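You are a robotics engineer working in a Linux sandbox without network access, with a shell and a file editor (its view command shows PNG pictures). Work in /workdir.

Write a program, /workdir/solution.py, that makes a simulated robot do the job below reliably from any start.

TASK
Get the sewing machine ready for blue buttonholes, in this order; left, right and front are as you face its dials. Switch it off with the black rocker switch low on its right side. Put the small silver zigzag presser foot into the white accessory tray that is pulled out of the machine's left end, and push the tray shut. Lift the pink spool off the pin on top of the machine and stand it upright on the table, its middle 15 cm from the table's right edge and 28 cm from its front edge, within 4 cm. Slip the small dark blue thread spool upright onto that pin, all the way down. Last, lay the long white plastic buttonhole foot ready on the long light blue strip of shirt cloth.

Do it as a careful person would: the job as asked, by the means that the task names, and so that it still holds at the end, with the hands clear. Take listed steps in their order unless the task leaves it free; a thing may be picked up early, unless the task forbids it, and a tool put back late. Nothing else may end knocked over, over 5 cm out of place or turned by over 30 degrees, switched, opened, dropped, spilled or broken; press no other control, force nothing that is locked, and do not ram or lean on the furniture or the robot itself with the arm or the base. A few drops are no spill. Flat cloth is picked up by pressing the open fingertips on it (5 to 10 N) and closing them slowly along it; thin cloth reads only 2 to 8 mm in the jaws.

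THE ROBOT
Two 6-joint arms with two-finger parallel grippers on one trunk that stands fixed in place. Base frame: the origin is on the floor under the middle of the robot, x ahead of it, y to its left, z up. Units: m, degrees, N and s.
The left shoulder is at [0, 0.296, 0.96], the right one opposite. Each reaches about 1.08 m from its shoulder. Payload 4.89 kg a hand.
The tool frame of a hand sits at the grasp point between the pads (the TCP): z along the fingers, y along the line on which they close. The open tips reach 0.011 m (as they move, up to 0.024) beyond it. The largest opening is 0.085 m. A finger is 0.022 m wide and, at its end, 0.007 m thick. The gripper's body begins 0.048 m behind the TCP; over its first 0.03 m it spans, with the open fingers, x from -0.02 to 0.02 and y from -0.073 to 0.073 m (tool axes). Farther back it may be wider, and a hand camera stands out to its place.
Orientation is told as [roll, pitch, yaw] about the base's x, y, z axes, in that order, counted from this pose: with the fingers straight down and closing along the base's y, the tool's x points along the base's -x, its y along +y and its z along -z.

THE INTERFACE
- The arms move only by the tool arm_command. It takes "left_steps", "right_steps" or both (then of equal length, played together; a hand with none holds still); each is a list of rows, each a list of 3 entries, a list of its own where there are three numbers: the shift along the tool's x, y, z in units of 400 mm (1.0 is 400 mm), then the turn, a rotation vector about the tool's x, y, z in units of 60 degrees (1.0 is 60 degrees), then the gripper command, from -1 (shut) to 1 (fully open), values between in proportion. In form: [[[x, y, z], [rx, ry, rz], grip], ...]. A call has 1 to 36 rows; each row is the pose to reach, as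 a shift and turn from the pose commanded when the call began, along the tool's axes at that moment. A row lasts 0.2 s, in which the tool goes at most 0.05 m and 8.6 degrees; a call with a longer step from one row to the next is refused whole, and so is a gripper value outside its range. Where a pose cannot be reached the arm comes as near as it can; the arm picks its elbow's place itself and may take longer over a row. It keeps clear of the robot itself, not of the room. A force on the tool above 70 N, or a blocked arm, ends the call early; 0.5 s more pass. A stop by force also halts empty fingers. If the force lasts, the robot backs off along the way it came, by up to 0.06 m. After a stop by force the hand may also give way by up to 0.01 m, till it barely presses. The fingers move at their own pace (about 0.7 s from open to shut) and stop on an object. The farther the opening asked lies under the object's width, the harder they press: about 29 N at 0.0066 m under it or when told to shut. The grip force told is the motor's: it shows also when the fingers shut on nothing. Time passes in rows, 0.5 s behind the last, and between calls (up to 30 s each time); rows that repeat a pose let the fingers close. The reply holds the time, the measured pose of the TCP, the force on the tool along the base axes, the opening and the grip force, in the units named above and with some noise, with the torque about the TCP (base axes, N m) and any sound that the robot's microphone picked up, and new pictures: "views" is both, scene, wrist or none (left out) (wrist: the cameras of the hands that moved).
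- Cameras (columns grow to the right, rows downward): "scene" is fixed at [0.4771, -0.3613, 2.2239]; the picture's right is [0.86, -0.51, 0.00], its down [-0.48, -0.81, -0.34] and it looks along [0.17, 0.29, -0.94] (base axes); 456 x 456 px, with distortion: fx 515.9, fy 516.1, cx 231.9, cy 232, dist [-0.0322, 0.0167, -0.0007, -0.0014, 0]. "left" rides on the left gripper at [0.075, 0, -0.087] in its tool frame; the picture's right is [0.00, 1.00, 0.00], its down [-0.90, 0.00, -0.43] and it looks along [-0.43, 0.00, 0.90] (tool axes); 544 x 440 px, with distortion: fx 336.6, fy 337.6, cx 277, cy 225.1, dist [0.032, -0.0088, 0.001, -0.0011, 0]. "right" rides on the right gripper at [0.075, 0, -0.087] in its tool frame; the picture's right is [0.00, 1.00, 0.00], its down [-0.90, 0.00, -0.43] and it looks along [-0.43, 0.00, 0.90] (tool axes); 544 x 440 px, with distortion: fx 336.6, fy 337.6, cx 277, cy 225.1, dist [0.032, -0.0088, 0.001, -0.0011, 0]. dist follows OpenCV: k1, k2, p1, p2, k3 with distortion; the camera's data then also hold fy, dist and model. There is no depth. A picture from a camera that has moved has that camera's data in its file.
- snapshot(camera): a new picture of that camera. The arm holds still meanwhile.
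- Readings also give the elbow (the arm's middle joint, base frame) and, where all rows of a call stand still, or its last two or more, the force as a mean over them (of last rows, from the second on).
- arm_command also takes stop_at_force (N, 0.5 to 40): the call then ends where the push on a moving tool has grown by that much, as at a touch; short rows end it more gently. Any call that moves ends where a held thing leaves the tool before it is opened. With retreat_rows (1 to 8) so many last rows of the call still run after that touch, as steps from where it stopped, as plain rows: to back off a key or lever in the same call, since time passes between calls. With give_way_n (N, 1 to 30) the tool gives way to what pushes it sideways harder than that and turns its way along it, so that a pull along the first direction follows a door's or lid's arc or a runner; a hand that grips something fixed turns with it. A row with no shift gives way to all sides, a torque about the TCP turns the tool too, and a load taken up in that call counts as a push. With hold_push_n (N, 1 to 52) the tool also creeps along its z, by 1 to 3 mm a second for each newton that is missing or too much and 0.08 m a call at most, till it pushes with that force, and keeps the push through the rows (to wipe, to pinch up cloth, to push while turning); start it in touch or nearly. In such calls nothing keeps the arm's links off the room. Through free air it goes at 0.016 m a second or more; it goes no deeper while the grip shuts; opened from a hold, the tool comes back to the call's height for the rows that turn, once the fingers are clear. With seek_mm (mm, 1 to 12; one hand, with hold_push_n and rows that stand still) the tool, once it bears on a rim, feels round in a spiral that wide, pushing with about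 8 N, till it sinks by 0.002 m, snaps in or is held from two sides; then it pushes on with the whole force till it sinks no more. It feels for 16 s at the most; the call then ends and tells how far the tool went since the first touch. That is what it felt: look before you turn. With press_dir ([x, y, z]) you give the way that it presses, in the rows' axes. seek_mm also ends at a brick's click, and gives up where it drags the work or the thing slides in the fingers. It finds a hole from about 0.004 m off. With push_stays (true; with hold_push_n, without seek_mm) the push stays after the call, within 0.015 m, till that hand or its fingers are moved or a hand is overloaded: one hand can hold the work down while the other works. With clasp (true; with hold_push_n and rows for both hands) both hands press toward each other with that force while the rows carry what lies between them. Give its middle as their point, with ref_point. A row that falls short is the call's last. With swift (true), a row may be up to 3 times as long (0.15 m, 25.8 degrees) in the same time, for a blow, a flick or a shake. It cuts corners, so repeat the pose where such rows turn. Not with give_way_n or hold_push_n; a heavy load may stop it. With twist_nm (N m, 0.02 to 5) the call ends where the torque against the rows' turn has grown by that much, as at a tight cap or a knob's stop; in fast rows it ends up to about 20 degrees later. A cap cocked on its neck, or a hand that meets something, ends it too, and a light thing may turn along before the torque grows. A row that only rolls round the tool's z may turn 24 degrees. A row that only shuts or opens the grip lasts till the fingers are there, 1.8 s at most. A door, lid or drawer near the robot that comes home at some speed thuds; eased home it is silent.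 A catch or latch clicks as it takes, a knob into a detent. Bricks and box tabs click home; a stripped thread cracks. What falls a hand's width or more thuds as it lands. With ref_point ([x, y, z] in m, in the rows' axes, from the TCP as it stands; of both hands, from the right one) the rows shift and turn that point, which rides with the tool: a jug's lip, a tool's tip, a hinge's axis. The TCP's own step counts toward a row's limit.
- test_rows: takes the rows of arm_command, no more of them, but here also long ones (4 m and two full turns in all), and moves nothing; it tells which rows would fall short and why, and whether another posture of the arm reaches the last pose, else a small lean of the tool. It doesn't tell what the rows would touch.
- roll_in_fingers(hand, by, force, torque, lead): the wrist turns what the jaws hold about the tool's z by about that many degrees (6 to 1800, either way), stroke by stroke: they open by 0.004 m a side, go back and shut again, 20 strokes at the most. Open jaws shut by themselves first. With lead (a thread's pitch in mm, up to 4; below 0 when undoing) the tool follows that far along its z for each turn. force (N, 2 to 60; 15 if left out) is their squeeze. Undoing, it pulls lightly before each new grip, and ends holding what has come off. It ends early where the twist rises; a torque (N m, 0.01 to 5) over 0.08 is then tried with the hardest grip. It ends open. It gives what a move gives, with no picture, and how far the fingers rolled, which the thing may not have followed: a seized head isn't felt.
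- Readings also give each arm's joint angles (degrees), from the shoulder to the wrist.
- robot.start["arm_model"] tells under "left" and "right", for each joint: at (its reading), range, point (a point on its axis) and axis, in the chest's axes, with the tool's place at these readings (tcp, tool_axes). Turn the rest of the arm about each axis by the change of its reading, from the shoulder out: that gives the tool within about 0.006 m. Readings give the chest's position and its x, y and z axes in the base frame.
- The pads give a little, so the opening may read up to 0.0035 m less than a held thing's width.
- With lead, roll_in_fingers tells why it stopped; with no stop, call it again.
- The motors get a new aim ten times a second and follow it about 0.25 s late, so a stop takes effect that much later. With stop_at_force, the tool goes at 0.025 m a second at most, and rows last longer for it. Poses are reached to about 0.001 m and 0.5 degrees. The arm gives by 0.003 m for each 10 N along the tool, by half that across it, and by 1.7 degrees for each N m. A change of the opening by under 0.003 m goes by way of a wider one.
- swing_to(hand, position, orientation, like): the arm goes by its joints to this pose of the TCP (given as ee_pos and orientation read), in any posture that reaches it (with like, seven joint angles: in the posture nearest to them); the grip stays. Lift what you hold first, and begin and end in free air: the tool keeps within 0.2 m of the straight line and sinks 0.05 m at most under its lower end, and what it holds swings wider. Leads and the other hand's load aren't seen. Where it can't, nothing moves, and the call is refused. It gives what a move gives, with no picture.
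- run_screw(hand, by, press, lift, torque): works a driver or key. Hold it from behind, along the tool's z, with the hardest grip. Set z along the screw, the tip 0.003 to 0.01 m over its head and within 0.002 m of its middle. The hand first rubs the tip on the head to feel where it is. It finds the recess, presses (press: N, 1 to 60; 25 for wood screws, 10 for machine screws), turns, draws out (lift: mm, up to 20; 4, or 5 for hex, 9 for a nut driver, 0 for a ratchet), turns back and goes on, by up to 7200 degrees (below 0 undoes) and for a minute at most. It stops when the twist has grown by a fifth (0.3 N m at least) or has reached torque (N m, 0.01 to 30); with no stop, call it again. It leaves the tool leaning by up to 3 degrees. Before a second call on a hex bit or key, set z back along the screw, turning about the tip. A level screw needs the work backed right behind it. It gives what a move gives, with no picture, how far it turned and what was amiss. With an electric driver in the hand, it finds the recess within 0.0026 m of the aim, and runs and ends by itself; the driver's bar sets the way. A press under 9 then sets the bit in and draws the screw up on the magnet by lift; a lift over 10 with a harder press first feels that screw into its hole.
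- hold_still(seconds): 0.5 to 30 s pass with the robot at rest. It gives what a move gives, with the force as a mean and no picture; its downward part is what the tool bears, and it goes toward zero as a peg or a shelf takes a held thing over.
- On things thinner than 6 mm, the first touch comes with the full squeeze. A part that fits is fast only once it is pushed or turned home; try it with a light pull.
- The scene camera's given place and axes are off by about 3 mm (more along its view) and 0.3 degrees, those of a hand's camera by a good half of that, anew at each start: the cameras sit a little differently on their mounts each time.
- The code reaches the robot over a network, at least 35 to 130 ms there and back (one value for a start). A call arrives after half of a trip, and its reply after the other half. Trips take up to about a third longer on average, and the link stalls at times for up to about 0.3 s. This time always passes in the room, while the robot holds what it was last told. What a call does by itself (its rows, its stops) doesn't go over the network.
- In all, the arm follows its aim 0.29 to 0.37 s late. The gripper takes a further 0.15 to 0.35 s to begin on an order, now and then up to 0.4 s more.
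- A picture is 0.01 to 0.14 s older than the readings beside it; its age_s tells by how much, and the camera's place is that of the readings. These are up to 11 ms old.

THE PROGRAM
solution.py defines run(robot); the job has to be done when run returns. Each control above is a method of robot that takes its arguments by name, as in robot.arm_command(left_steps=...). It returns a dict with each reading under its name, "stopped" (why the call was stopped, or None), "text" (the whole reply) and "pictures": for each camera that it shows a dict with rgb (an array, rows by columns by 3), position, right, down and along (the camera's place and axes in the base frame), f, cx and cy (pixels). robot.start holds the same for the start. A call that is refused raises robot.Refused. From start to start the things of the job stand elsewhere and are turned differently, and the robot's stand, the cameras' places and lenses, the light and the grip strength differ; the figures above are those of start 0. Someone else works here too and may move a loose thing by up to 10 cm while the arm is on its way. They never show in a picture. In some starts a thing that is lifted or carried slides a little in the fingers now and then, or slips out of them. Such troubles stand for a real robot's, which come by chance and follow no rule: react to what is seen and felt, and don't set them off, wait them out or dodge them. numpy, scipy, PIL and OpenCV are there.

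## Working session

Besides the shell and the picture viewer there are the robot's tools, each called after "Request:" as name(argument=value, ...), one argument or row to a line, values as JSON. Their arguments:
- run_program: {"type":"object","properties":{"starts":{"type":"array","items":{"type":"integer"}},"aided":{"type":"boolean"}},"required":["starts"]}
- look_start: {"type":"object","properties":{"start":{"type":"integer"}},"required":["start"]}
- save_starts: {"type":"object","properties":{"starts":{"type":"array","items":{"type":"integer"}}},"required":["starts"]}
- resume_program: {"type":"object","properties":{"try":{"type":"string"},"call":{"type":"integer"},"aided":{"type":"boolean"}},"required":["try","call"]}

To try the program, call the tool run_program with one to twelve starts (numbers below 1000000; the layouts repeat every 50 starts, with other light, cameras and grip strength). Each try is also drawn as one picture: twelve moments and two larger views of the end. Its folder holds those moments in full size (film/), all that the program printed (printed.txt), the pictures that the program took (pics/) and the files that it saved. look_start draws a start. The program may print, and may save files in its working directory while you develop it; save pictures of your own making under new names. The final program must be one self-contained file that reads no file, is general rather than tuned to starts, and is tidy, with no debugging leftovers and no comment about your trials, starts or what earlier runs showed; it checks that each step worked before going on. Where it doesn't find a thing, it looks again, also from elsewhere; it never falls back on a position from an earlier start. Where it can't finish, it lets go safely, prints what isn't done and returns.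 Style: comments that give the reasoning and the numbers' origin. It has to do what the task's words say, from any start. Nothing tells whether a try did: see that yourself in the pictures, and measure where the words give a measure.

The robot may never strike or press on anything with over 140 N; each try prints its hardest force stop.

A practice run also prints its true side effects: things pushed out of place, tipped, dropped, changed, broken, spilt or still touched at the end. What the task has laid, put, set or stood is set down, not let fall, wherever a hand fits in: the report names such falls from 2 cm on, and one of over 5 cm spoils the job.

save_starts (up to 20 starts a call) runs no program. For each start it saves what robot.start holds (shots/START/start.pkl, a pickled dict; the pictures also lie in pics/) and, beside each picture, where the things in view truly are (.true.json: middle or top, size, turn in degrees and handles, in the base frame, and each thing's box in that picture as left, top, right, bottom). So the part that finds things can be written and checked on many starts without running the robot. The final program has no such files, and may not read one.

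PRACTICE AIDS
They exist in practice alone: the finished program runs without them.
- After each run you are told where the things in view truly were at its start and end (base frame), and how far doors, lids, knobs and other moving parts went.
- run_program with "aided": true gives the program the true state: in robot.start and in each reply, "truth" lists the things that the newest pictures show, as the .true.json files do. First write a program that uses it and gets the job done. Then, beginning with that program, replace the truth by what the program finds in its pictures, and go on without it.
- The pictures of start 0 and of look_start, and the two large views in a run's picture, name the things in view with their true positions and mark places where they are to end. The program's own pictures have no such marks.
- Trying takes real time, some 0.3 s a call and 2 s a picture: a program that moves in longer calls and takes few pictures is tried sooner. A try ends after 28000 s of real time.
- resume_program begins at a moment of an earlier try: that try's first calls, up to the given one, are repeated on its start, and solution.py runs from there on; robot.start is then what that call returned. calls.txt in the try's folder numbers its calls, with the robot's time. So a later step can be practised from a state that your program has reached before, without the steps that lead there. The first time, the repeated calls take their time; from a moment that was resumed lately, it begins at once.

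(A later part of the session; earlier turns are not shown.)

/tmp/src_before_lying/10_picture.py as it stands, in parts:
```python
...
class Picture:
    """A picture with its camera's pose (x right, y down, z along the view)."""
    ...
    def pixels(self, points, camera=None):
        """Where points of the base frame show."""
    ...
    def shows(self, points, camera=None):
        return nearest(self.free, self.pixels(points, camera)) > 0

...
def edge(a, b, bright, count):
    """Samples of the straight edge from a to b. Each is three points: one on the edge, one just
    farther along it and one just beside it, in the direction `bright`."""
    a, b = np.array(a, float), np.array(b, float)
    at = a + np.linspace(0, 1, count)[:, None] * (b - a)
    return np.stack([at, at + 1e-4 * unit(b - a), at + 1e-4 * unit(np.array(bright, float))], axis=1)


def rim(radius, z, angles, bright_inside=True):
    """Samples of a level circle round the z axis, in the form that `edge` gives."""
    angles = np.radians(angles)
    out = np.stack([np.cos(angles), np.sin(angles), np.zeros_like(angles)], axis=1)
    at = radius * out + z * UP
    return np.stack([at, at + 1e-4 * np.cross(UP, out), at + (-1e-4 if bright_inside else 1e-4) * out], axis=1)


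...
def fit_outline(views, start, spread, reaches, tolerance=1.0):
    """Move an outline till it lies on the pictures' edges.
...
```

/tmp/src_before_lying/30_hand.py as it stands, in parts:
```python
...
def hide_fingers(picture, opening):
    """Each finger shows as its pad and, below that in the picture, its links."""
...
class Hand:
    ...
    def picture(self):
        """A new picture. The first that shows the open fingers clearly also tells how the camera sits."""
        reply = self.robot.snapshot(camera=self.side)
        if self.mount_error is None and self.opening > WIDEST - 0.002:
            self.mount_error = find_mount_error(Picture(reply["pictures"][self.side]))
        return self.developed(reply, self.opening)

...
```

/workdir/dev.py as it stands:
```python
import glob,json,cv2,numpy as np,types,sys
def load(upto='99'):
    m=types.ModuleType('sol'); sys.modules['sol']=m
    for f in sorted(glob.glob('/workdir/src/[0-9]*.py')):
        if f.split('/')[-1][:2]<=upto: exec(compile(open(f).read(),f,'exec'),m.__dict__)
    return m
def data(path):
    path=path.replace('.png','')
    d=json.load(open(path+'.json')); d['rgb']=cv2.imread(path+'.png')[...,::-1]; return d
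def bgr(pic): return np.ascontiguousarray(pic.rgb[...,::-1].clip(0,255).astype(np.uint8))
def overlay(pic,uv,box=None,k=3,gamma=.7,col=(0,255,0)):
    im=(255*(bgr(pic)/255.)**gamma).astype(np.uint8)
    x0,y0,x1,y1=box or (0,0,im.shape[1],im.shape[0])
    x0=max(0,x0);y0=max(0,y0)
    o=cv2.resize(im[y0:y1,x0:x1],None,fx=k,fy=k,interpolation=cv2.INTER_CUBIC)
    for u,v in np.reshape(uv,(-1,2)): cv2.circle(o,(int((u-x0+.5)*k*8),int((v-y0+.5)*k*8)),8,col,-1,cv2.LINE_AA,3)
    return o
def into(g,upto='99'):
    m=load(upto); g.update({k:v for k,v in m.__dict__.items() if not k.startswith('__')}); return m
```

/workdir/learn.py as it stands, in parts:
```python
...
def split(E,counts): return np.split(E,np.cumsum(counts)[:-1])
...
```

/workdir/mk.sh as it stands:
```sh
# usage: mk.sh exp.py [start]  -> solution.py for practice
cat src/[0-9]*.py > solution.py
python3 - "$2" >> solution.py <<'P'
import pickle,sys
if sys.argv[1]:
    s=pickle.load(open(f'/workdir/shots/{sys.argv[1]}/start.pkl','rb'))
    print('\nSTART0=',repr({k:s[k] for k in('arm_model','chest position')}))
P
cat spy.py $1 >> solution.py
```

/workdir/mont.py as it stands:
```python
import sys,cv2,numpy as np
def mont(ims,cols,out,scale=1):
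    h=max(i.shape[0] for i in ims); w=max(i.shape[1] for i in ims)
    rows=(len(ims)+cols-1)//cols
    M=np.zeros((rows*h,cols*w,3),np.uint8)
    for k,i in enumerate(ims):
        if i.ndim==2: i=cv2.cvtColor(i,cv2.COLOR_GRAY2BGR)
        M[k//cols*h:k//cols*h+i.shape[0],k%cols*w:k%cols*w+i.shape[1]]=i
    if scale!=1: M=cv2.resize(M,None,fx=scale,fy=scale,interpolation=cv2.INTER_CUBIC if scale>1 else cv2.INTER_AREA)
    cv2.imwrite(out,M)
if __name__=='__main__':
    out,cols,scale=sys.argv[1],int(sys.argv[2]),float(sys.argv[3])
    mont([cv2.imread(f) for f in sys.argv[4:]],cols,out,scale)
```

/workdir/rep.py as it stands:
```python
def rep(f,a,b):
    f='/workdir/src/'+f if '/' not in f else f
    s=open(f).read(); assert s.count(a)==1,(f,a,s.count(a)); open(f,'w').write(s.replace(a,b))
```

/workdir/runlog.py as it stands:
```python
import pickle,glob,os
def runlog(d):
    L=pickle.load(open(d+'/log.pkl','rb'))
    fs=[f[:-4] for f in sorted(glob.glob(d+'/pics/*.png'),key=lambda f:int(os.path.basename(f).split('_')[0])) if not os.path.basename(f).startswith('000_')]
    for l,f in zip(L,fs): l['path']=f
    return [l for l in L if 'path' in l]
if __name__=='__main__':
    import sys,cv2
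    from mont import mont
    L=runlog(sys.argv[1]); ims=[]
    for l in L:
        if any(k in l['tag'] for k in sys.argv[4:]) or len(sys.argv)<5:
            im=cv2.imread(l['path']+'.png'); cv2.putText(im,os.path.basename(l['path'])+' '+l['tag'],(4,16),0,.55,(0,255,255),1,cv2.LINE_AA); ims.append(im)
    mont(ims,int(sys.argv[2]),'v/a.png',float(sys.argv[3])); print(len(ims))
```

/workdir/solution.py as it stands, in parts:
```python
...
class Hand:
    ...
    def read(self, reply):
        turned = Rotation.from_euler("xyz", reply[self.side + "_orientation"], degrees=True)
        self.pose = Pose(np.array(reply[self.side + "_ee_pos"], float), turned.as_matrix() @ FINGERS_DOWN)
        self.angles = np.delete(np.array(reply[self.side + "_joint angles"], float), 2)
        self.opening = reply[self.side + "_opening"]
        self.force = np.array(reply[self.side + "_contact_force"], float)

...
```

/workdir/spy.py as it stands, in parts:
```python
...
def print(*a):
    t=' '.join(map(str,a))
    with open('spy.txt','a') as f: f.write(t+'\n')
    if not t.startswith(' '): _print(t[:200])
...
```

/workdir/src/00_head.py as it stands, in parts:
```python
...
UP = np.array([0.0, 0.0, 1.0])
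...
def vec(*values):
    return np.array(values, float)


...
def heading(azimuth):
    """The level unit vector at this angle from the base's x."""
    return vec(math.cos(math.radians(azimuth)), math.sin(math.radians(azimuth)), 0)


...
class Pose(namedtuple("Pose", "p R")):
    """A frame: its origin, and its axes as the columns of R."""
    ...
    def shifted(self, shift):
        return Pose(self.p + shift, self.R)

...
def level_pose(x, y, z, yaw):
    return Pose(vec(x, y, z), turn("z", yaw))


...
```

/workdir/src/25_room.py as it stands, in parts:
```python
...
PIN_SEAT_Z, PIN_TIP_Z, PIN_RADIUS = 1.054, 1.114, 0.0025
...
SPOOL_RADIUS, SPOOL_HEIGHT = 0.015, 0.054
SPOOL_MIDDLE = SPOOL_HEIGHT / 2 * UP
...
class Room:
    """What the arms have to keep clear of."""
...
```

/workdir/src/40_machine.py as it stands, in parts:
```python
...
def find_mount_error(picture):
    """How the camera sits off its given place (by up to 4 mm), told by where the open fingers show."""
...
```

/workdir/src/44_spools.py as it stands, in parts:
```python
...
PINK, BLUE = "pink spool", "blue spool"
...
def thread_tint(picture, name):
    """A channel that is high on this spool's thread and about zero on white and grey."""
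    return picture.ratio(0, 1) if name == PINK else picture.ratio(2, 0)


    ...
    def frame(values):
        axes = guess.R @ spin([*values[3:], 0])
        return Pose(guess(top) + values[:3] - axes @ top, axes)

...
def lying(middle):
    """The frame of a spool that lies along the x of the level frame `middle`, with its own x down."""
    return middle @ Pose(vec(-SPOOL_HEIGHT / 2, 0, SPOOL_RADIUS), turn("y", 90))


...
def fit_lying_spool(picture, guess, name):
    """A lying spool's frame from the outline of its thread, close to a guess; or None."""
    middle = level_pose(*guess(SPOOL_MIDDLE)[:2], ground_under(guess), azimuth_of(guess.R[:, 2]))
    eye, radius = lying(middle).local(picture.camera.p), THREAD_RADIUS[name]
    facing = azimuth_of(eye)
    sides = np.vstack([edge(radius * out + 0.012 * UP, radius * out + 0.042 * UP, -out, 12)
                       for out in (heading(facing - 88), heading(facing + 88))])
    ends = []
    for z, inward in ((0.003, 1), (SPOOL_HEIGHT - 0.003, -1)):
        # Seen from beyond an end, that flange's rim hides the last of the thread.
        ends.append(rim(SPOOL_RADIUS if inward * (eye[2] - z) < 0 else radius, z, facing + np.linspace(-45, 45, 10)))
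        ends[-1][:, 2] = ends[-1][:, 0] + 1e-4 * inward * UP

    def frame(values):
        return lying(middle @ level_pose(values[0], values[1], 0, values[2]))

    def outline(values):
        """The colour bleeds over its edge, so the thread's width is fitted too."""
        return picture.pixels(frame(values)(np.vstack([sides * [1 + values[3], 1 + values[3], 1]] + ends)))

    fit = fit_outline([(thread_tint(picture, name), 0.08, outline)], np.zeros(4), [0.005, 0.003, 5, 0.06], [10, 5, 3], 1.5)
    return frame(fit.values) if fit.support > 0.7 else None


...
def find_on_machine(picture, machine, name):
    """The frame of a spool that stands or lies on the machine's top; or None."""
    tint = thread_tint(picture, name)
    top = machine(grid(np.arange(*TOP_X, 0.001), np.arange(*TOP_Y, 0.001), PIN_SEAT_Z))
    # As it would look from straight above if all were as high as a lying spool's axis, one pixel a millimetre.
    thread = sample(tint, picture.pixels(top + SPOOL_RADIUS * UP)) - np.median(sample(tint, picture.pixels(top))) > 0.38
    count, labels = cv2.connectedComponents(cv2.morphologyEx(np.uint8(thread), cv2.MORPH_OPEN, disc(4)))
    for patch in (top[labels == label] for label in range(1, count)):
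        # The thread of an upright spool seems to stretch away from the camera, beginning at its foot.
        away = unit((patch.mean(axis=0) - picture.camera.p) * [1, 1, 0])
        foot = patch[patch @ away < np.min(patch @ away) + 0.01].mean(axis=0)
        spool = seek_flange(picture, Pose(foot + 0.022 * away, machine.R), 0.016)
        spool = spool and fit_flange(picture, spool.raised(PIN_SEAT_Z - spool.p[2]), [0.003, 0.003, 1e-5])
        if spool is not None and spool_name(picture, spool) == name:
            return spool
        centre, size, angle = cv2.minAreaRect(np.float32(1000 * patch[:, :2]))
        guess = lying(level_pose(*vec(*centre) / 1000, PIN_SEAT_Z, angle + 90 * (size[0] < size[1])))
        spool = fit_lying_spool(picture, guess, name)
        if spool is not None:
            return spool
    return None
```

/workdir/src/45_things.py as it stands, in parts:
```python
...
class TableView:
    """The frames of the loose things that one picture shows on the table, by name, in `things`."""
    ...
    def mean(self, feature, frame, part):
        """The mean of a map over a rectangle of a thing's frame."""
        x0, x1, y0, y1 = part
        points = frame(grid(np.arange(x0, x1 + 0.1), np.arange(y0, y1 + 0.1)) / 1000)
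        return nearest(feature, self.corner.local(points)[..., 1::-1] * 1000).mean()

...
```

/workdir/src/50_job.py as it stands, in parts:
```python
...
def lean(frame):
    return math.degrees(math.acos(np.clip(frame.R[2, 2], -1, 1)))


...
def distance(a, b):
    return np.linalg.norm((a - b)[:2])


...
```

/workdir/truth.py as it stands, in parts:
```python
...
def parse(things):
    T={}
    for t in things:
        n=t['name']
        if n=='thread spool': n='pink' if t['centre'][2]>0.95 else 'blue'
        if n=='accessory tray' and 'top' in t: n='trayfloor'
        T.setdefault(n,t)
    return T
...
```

View /workdir/v/a.png

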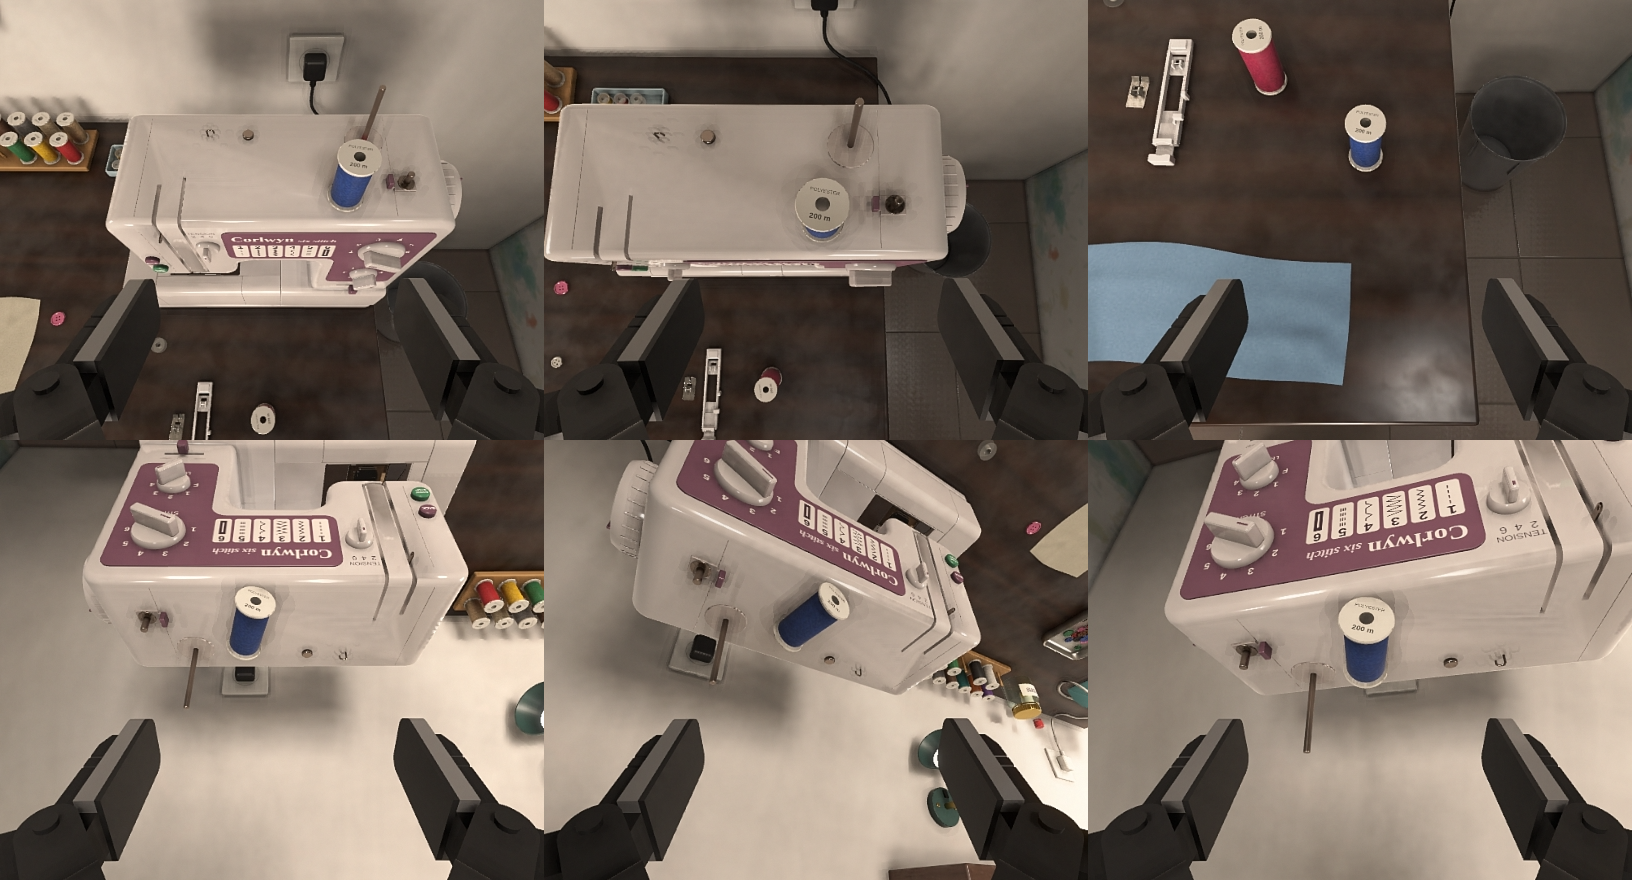

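```bash
cd /workdir; cat > t26.py <<'P'
from dev import *
from runlog import runlog
from mont import mont
m=into(globals())
L=runlog('runs/027_start9'); ims=[]
fo=m.fit_outline
def spy(views,start,*a,**k):
    f=fo(views,start,*a,**k); spy.last=(views[0],f); return f
m.fit_outline=spy
me=None
for l in L:
    if l['n'] in(127,130,133):
        pic=Picture(data(l['path'])); me=me or find_mount_error(pic); pic=Picture(data(l['path']),me)
        g=lying(level_pose(.972,-.124,PIN_SEAT_Z,166))
        r=fit_lying_spool(pic,g,BLUE); v,f=spy.last
        print(l['n'],r and r(SPOOL_MIDDLE).round(4),f.values.round(4),f.support)
        uv=v[2](f.values)[:,0]; c=uv.mean(0).astype(int); box=(c[0]-60,c[1]-70,c[0]+60,c[1]+60)
        ims.append(overlay(pic,uv,box,k=4))
        pic.rgb=np.repeat((v[0]*200+50).clip(0,255)[...,None],3,2); ims.append(overlay(pic,uv,box,k=4,gamma=1))
mont(ims,6,'v/a.png',.6)
P
python3 t26.py
```

```text
127 [ 0.9693 -0.1235  1.069 ] [ 2.700e-03  2.000e-04  6.231e-01 -5.590e-02] 0.7954545454545454
130 [ 0.9698 -0.1248  1.069 ] [ 0.002   0.0013  0.7589 -0.0605] 0.7727272727272727
133 None [ 3.400e-03 -2.000e-04  4.579e-01 -4.620e-02] 0.6363636363636364
```

View /workdir/v/a.png

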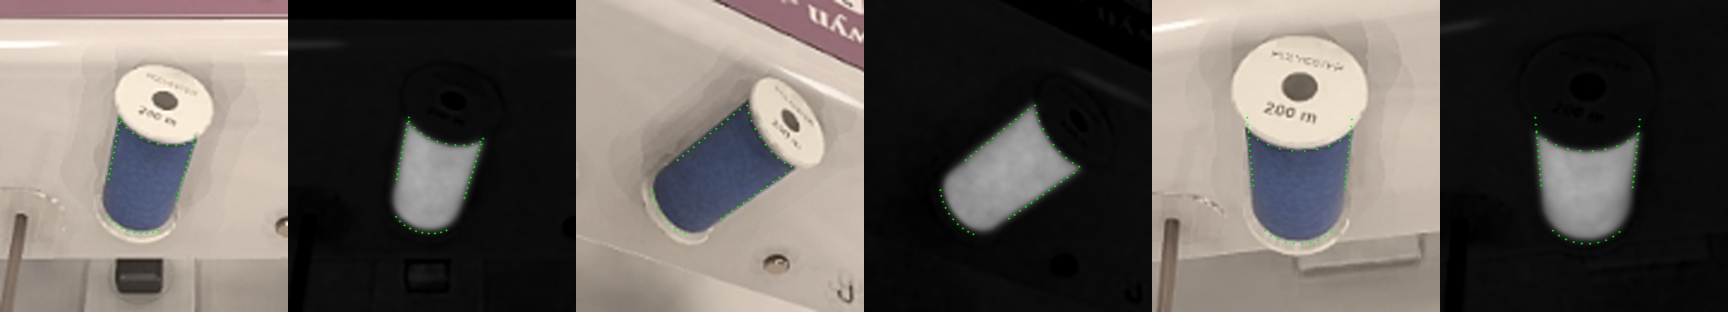

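```bash
cd /workdir; python3 - <<'P'
from rep import rep
rep('44_spools.py','''    sides = np.vstack([edge(radius * out + 0.012 * UP, radius * out + 0.042 * UP, -out, 12)
                       for out in (heading(facing - 88), heading(facing + 88))])
''','''    away = np.clip(0.007 * (SPOOL_HEIGHT / 2 - eye[2]) / np.hypot(*eye[:2]), -0.01, 0.01)   # from the nearer flange
    sides = np.vstack([edge(radius * out + (0.012 + max(away, 0)) * UP, radius * out + (0.042 + min(away, 0)) * UP, -out, 12)
                       for out in (heading(facing - 88), heading(facing + 88))])
''')
rep('44_spools.py','''        """The colour bleeds over its edge, so the thread's width is fitted too."""
        return picture.pixels(frame(values)(np.vstack([sides * [1 + values[3], 1 + values[3], 1]] + ends)))

    fit = fit_outline([(thread_tint(picture, name), 0.08, outline)], np.zeros(4), [0.005, 0.003, 5, 0.06], [10, 5, 3], 1.5)
''','''        """The colour bleeds over its edge on dark ground and falls short of it on white, so the size is fitted too."""
        size = 1 + values[[3, 3, 4]]
        return picture.pixels(frame(values)((np.vstack([sides] + ends) - SPOOL_MIDDLE) * size + SPOOL_MIDDLE))

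    fit = fit_outline([(thread_tint(picture, name), 0.08, outline)], np.zeros(5), [0.005, 0.003, 5, 0.06, 0.02], [10, 5, 3], 1.5)
''')
P
python3 t26.py
cat > t27.py <<'P'
from dev import *
from runlog import runlog
import sys
m=into(globals())
fo=m.fit_outline
def spy(views,start,*a,**k):
    f=fo(views,start,*a,**k); spy.last=f; return f
m.fit_outline=spy
for d in sys.argv[1:]:
    me={}
    for l in runlog(d):
        if me.get(l['camera']) is None: me[l['camera']]=find_mount_error(Picture(data(l['path'])))
        T=l['truth'] or []
        ts=[t for t in T if t['name']=='thread spool' and t.get('tilt',0)>80]
        if not ts or not l['machine']: continue
        pic=Picture(data(l['path']),me[l['camera']]); hide_fingers(pic,l['last'][l['camera']+'_opening'])
        room=Room(); room.machine=Pose(*l['machine']); room.table=Pose(*l['table']); room.tray_out=l['tray_out']
        for t in ts:
            c=np.array(t['centre'])
            if not pic.shows(c+rim(.025,0,range(0,360,45))[:,0]).all() or np.linalg.norm(pic.camera.p-c)>.36: continue
            if c[2]>1: F={n:find_on_machine(pic,room.machine,n) for n in(PINK,BLUE)}
            else: F=TableView(pic,room,{PINK,BLUE}).things
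            F=[f for f in F.values() if f and distance(f(SPOOL_MIDDLE),c)<.02]
            print(d[5:],l['n'],l['tag'].split('/')[-1],[(((f(SPOOL_MIDDLE)-c)*1000).round(1).tolist(),round(lean(f))) for f in F],round(spy.last.support,2))
P
python3 t27.py runs/023_start4 runs/024_start7 runs/027_start4 runs/027_start9 | head -70
```

```text
127 [ 0.9694 -0.1235  1.069 ] [ 2.600e-03  2.000e-04  3.579e-01 -5.990e-02 -5.390e-02] 1.0
130 [ 0.9696 -0.1249  1.069 ] [ 0.0021  0.0014  0.1952 -0.0635 -0.0462] 1.0
133 [ 0.9688 -0.123   1.069 ] [ 3.400e-03 -2.000e-04  3.483e-01 -4.900e-02 -5.840e-02] 1.0
023_start4 60 find [([0.6, -0.1, 0.0], 90)] 1.0
023_start4 66 label_up [] 0.5
023_start4 69 grip_from_above [([-0.1, 0.6, 0.0], 90)] 1.0
023_start4 83 find [([-0.4, -0.2, 1.0], 90)] 1.0
023_start4 88 label_up [] 0.41
023_start4 91 grip_from_above [] 0.61
024_start7 78 find [([0.6, 0.2, 0.0], 90)] 0.98
024_start7 81 label_up [] 0.0
024_start7 84 grip_from_above [] 0.19
027_start4 123 take_off_machine [([-0.3, -0.7, 1.0], 90)] 1.0
027_start4 129 grip_from_above [] 0.55
027_start4 145 find [([-1.2, 0.3, 1.0], 90)] 1.0
027_start4 249 find [([-0.6, 0.2, 1.0], 90)] 1.0
027_start4 271 find [] 0.17
027_start4 274 find [([-0.9, 0.0, 1.0], 90)] 1.0
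027_start4 305 find [([-0.8, 0.3, 1.0], 90)] 1.0
027_start4 327 find [([0.1, 0.1, 1.0], 90)] 1.0
027_start4 330 find [([-1.1, 0.2, 1.0], 90)] 1.0
027_start4 361 find [([-0.7, 0.0, 1.0], 90)] 1.0
027_start4 383 find [] 0.09
027_start4 386 find [([-1.0, 0.2, 1.0], 90)] 1.0
027_start4 417 find [([-0.5, 0.6, 1.0], 90)] 1.0
027_start4 439 find [] 0.11
027_start4 442 find [([-1.0, -0.1, 1.0], 90)] 1.0
027_start4 473 find [([-0.8, 0.6, 1.0], 90)] 1.0
027_start4 495 find [] 0.07
027_start4 498 find [([-1.1, 0.1, 1.0], 90)] 1.0
027_start4 529 find [([-0.7, 0.2, 1.0], 90)] 1.0
027_start4 551 find [([0.2, 0.3, 1.0], 90)] 1.0
027_start4 554 find [([-1.1, 0.2, 1.0], 90)] 1.0
027_start9 127 take_off_machine [] 0.5
027_start9 130 take_off_machine [([-2.4, -0.8, 2.0], 90)] 1.0
027_start9 133 grip_from_above [] 0.45
027_start9 136 take_off_machine [] 0.5
027_start9 139 take_off_machine [([-2.2, -0.6, 2.0], 90)] 1.0
027_start9 142 grip_from_above [] 0.43
027_start9 145 take_off_machine [] 0.5
027_start9 148 take_off_machine [([-2.3, -0.7, 2.0], 90)] 1.0
027_start9 151 grip_from_above [] 0.43
027_start9 154 take_off_machine [] 0.52
027_start9 157 take_off_machine [([-2.2, -0.7, 2.0], 90)] 1.0
027_start9 160 grip_from_above [] 0.43
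027_start9 163 take_off_machine [] 0.52
027_start9 166 take_off_machine [([-2.3, -0.7, 2.0], 90)] 1.0
027_start9 169 grip_from_above [] 0.43
027_start9 172 take_off_machine [] 0.55
027_start9 175 take_off_machine [([-2.0, -0.5, 2.0], 90)] 1.0
027_start9 178 grip_from_above [] 0.43
```

```bash
cd /workdir; python3 - <<'P'
from rep import rep
rep('44_spools.py','''        centre, size, angle = cv2.minAreaRect(np.float32(1000 * patch[:, :2]))
        guess = lying(level_pose(*vec(*centre) / 1000, PIN_SEAT_Z, angle + 90 * (size[0] < size[1])))
        spool = fit_lying_spool(picture, guess, name)
        if spool is not None:
            return spool
''','''        # Of a lying one, the nearer flange may hide so much that the patch is hardly longer than wide.
        centre, _, angle = cv2.minAreaRect(np.float32(1000 * patch[:, :2]))
        for nearer, yaw in itertools.product((0.003, 0.009), (0, 90, 45, 135)):
            guess = level_pose(*vec(*centre) / 1000, PIN_SEAT_Z, angle + yaw).shifted(-nearer * away)
            spool = fit_lying_spool(picture, lying(guess), name)
            if spool is not None:
                return spool
''')
P
python3 t27.py runs/027_start4 runs/027_start9 | grep -v find | head -14
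```

```text
027_start4 123 take_off_machine [([-0.3, -0.7, 1.0], 90)] 1.0
027_start4 129 grip_from_above [([-0.8, 1.5, 1.0], 90)] 1.0
027_start9 127 take_off_machine [([-2.6, 0.5, 2.0], 90)] 1.0
027_start9 130 take_off_machine [([-2.4, -0.8, 2.0], 90)] 1.0
027_start9 133 grip_from_above [([-3.2, 1.0, 2.0], 90)] 1.0
027_start9 136 take_off_machine [([-2.9, 0.5, 2.0], 90)] 1.0
027_start9 139 take_off_machine [([-2.2, -0.6, 2.0], 90)] 1.0
027_start9 142 grip_from_above [([-3.3, 0.8, 2.0], 90)] 1.0
027_start9 145 take_off_machine [([-2.4, 0.7, 2.0], 90)] 1.0
027_start9 148 take_off_machine [([-2.3, -0.7, 2.0], 90)] 1.0
027_start9 151 grip_from_above [([-3.5, 0.9, 2.0], 90)] 1.0
027_start9 154 take_off_machine [([-2.6, 0.6, 2.0], 90)] 1.0
027_start9 157 take_off_machine [([-2.2, -0.7, 2.0], 90)] 1.0
027_start9 160 grip_from_above [([-3.2, 0.9, 2.0], 90)] 1.0
```

```bash
cd /workdir; bash mk.sh e0.py; python3 -c "import ast;ast.parse(open('solution.py').read())"
```

```text
(no output)
```

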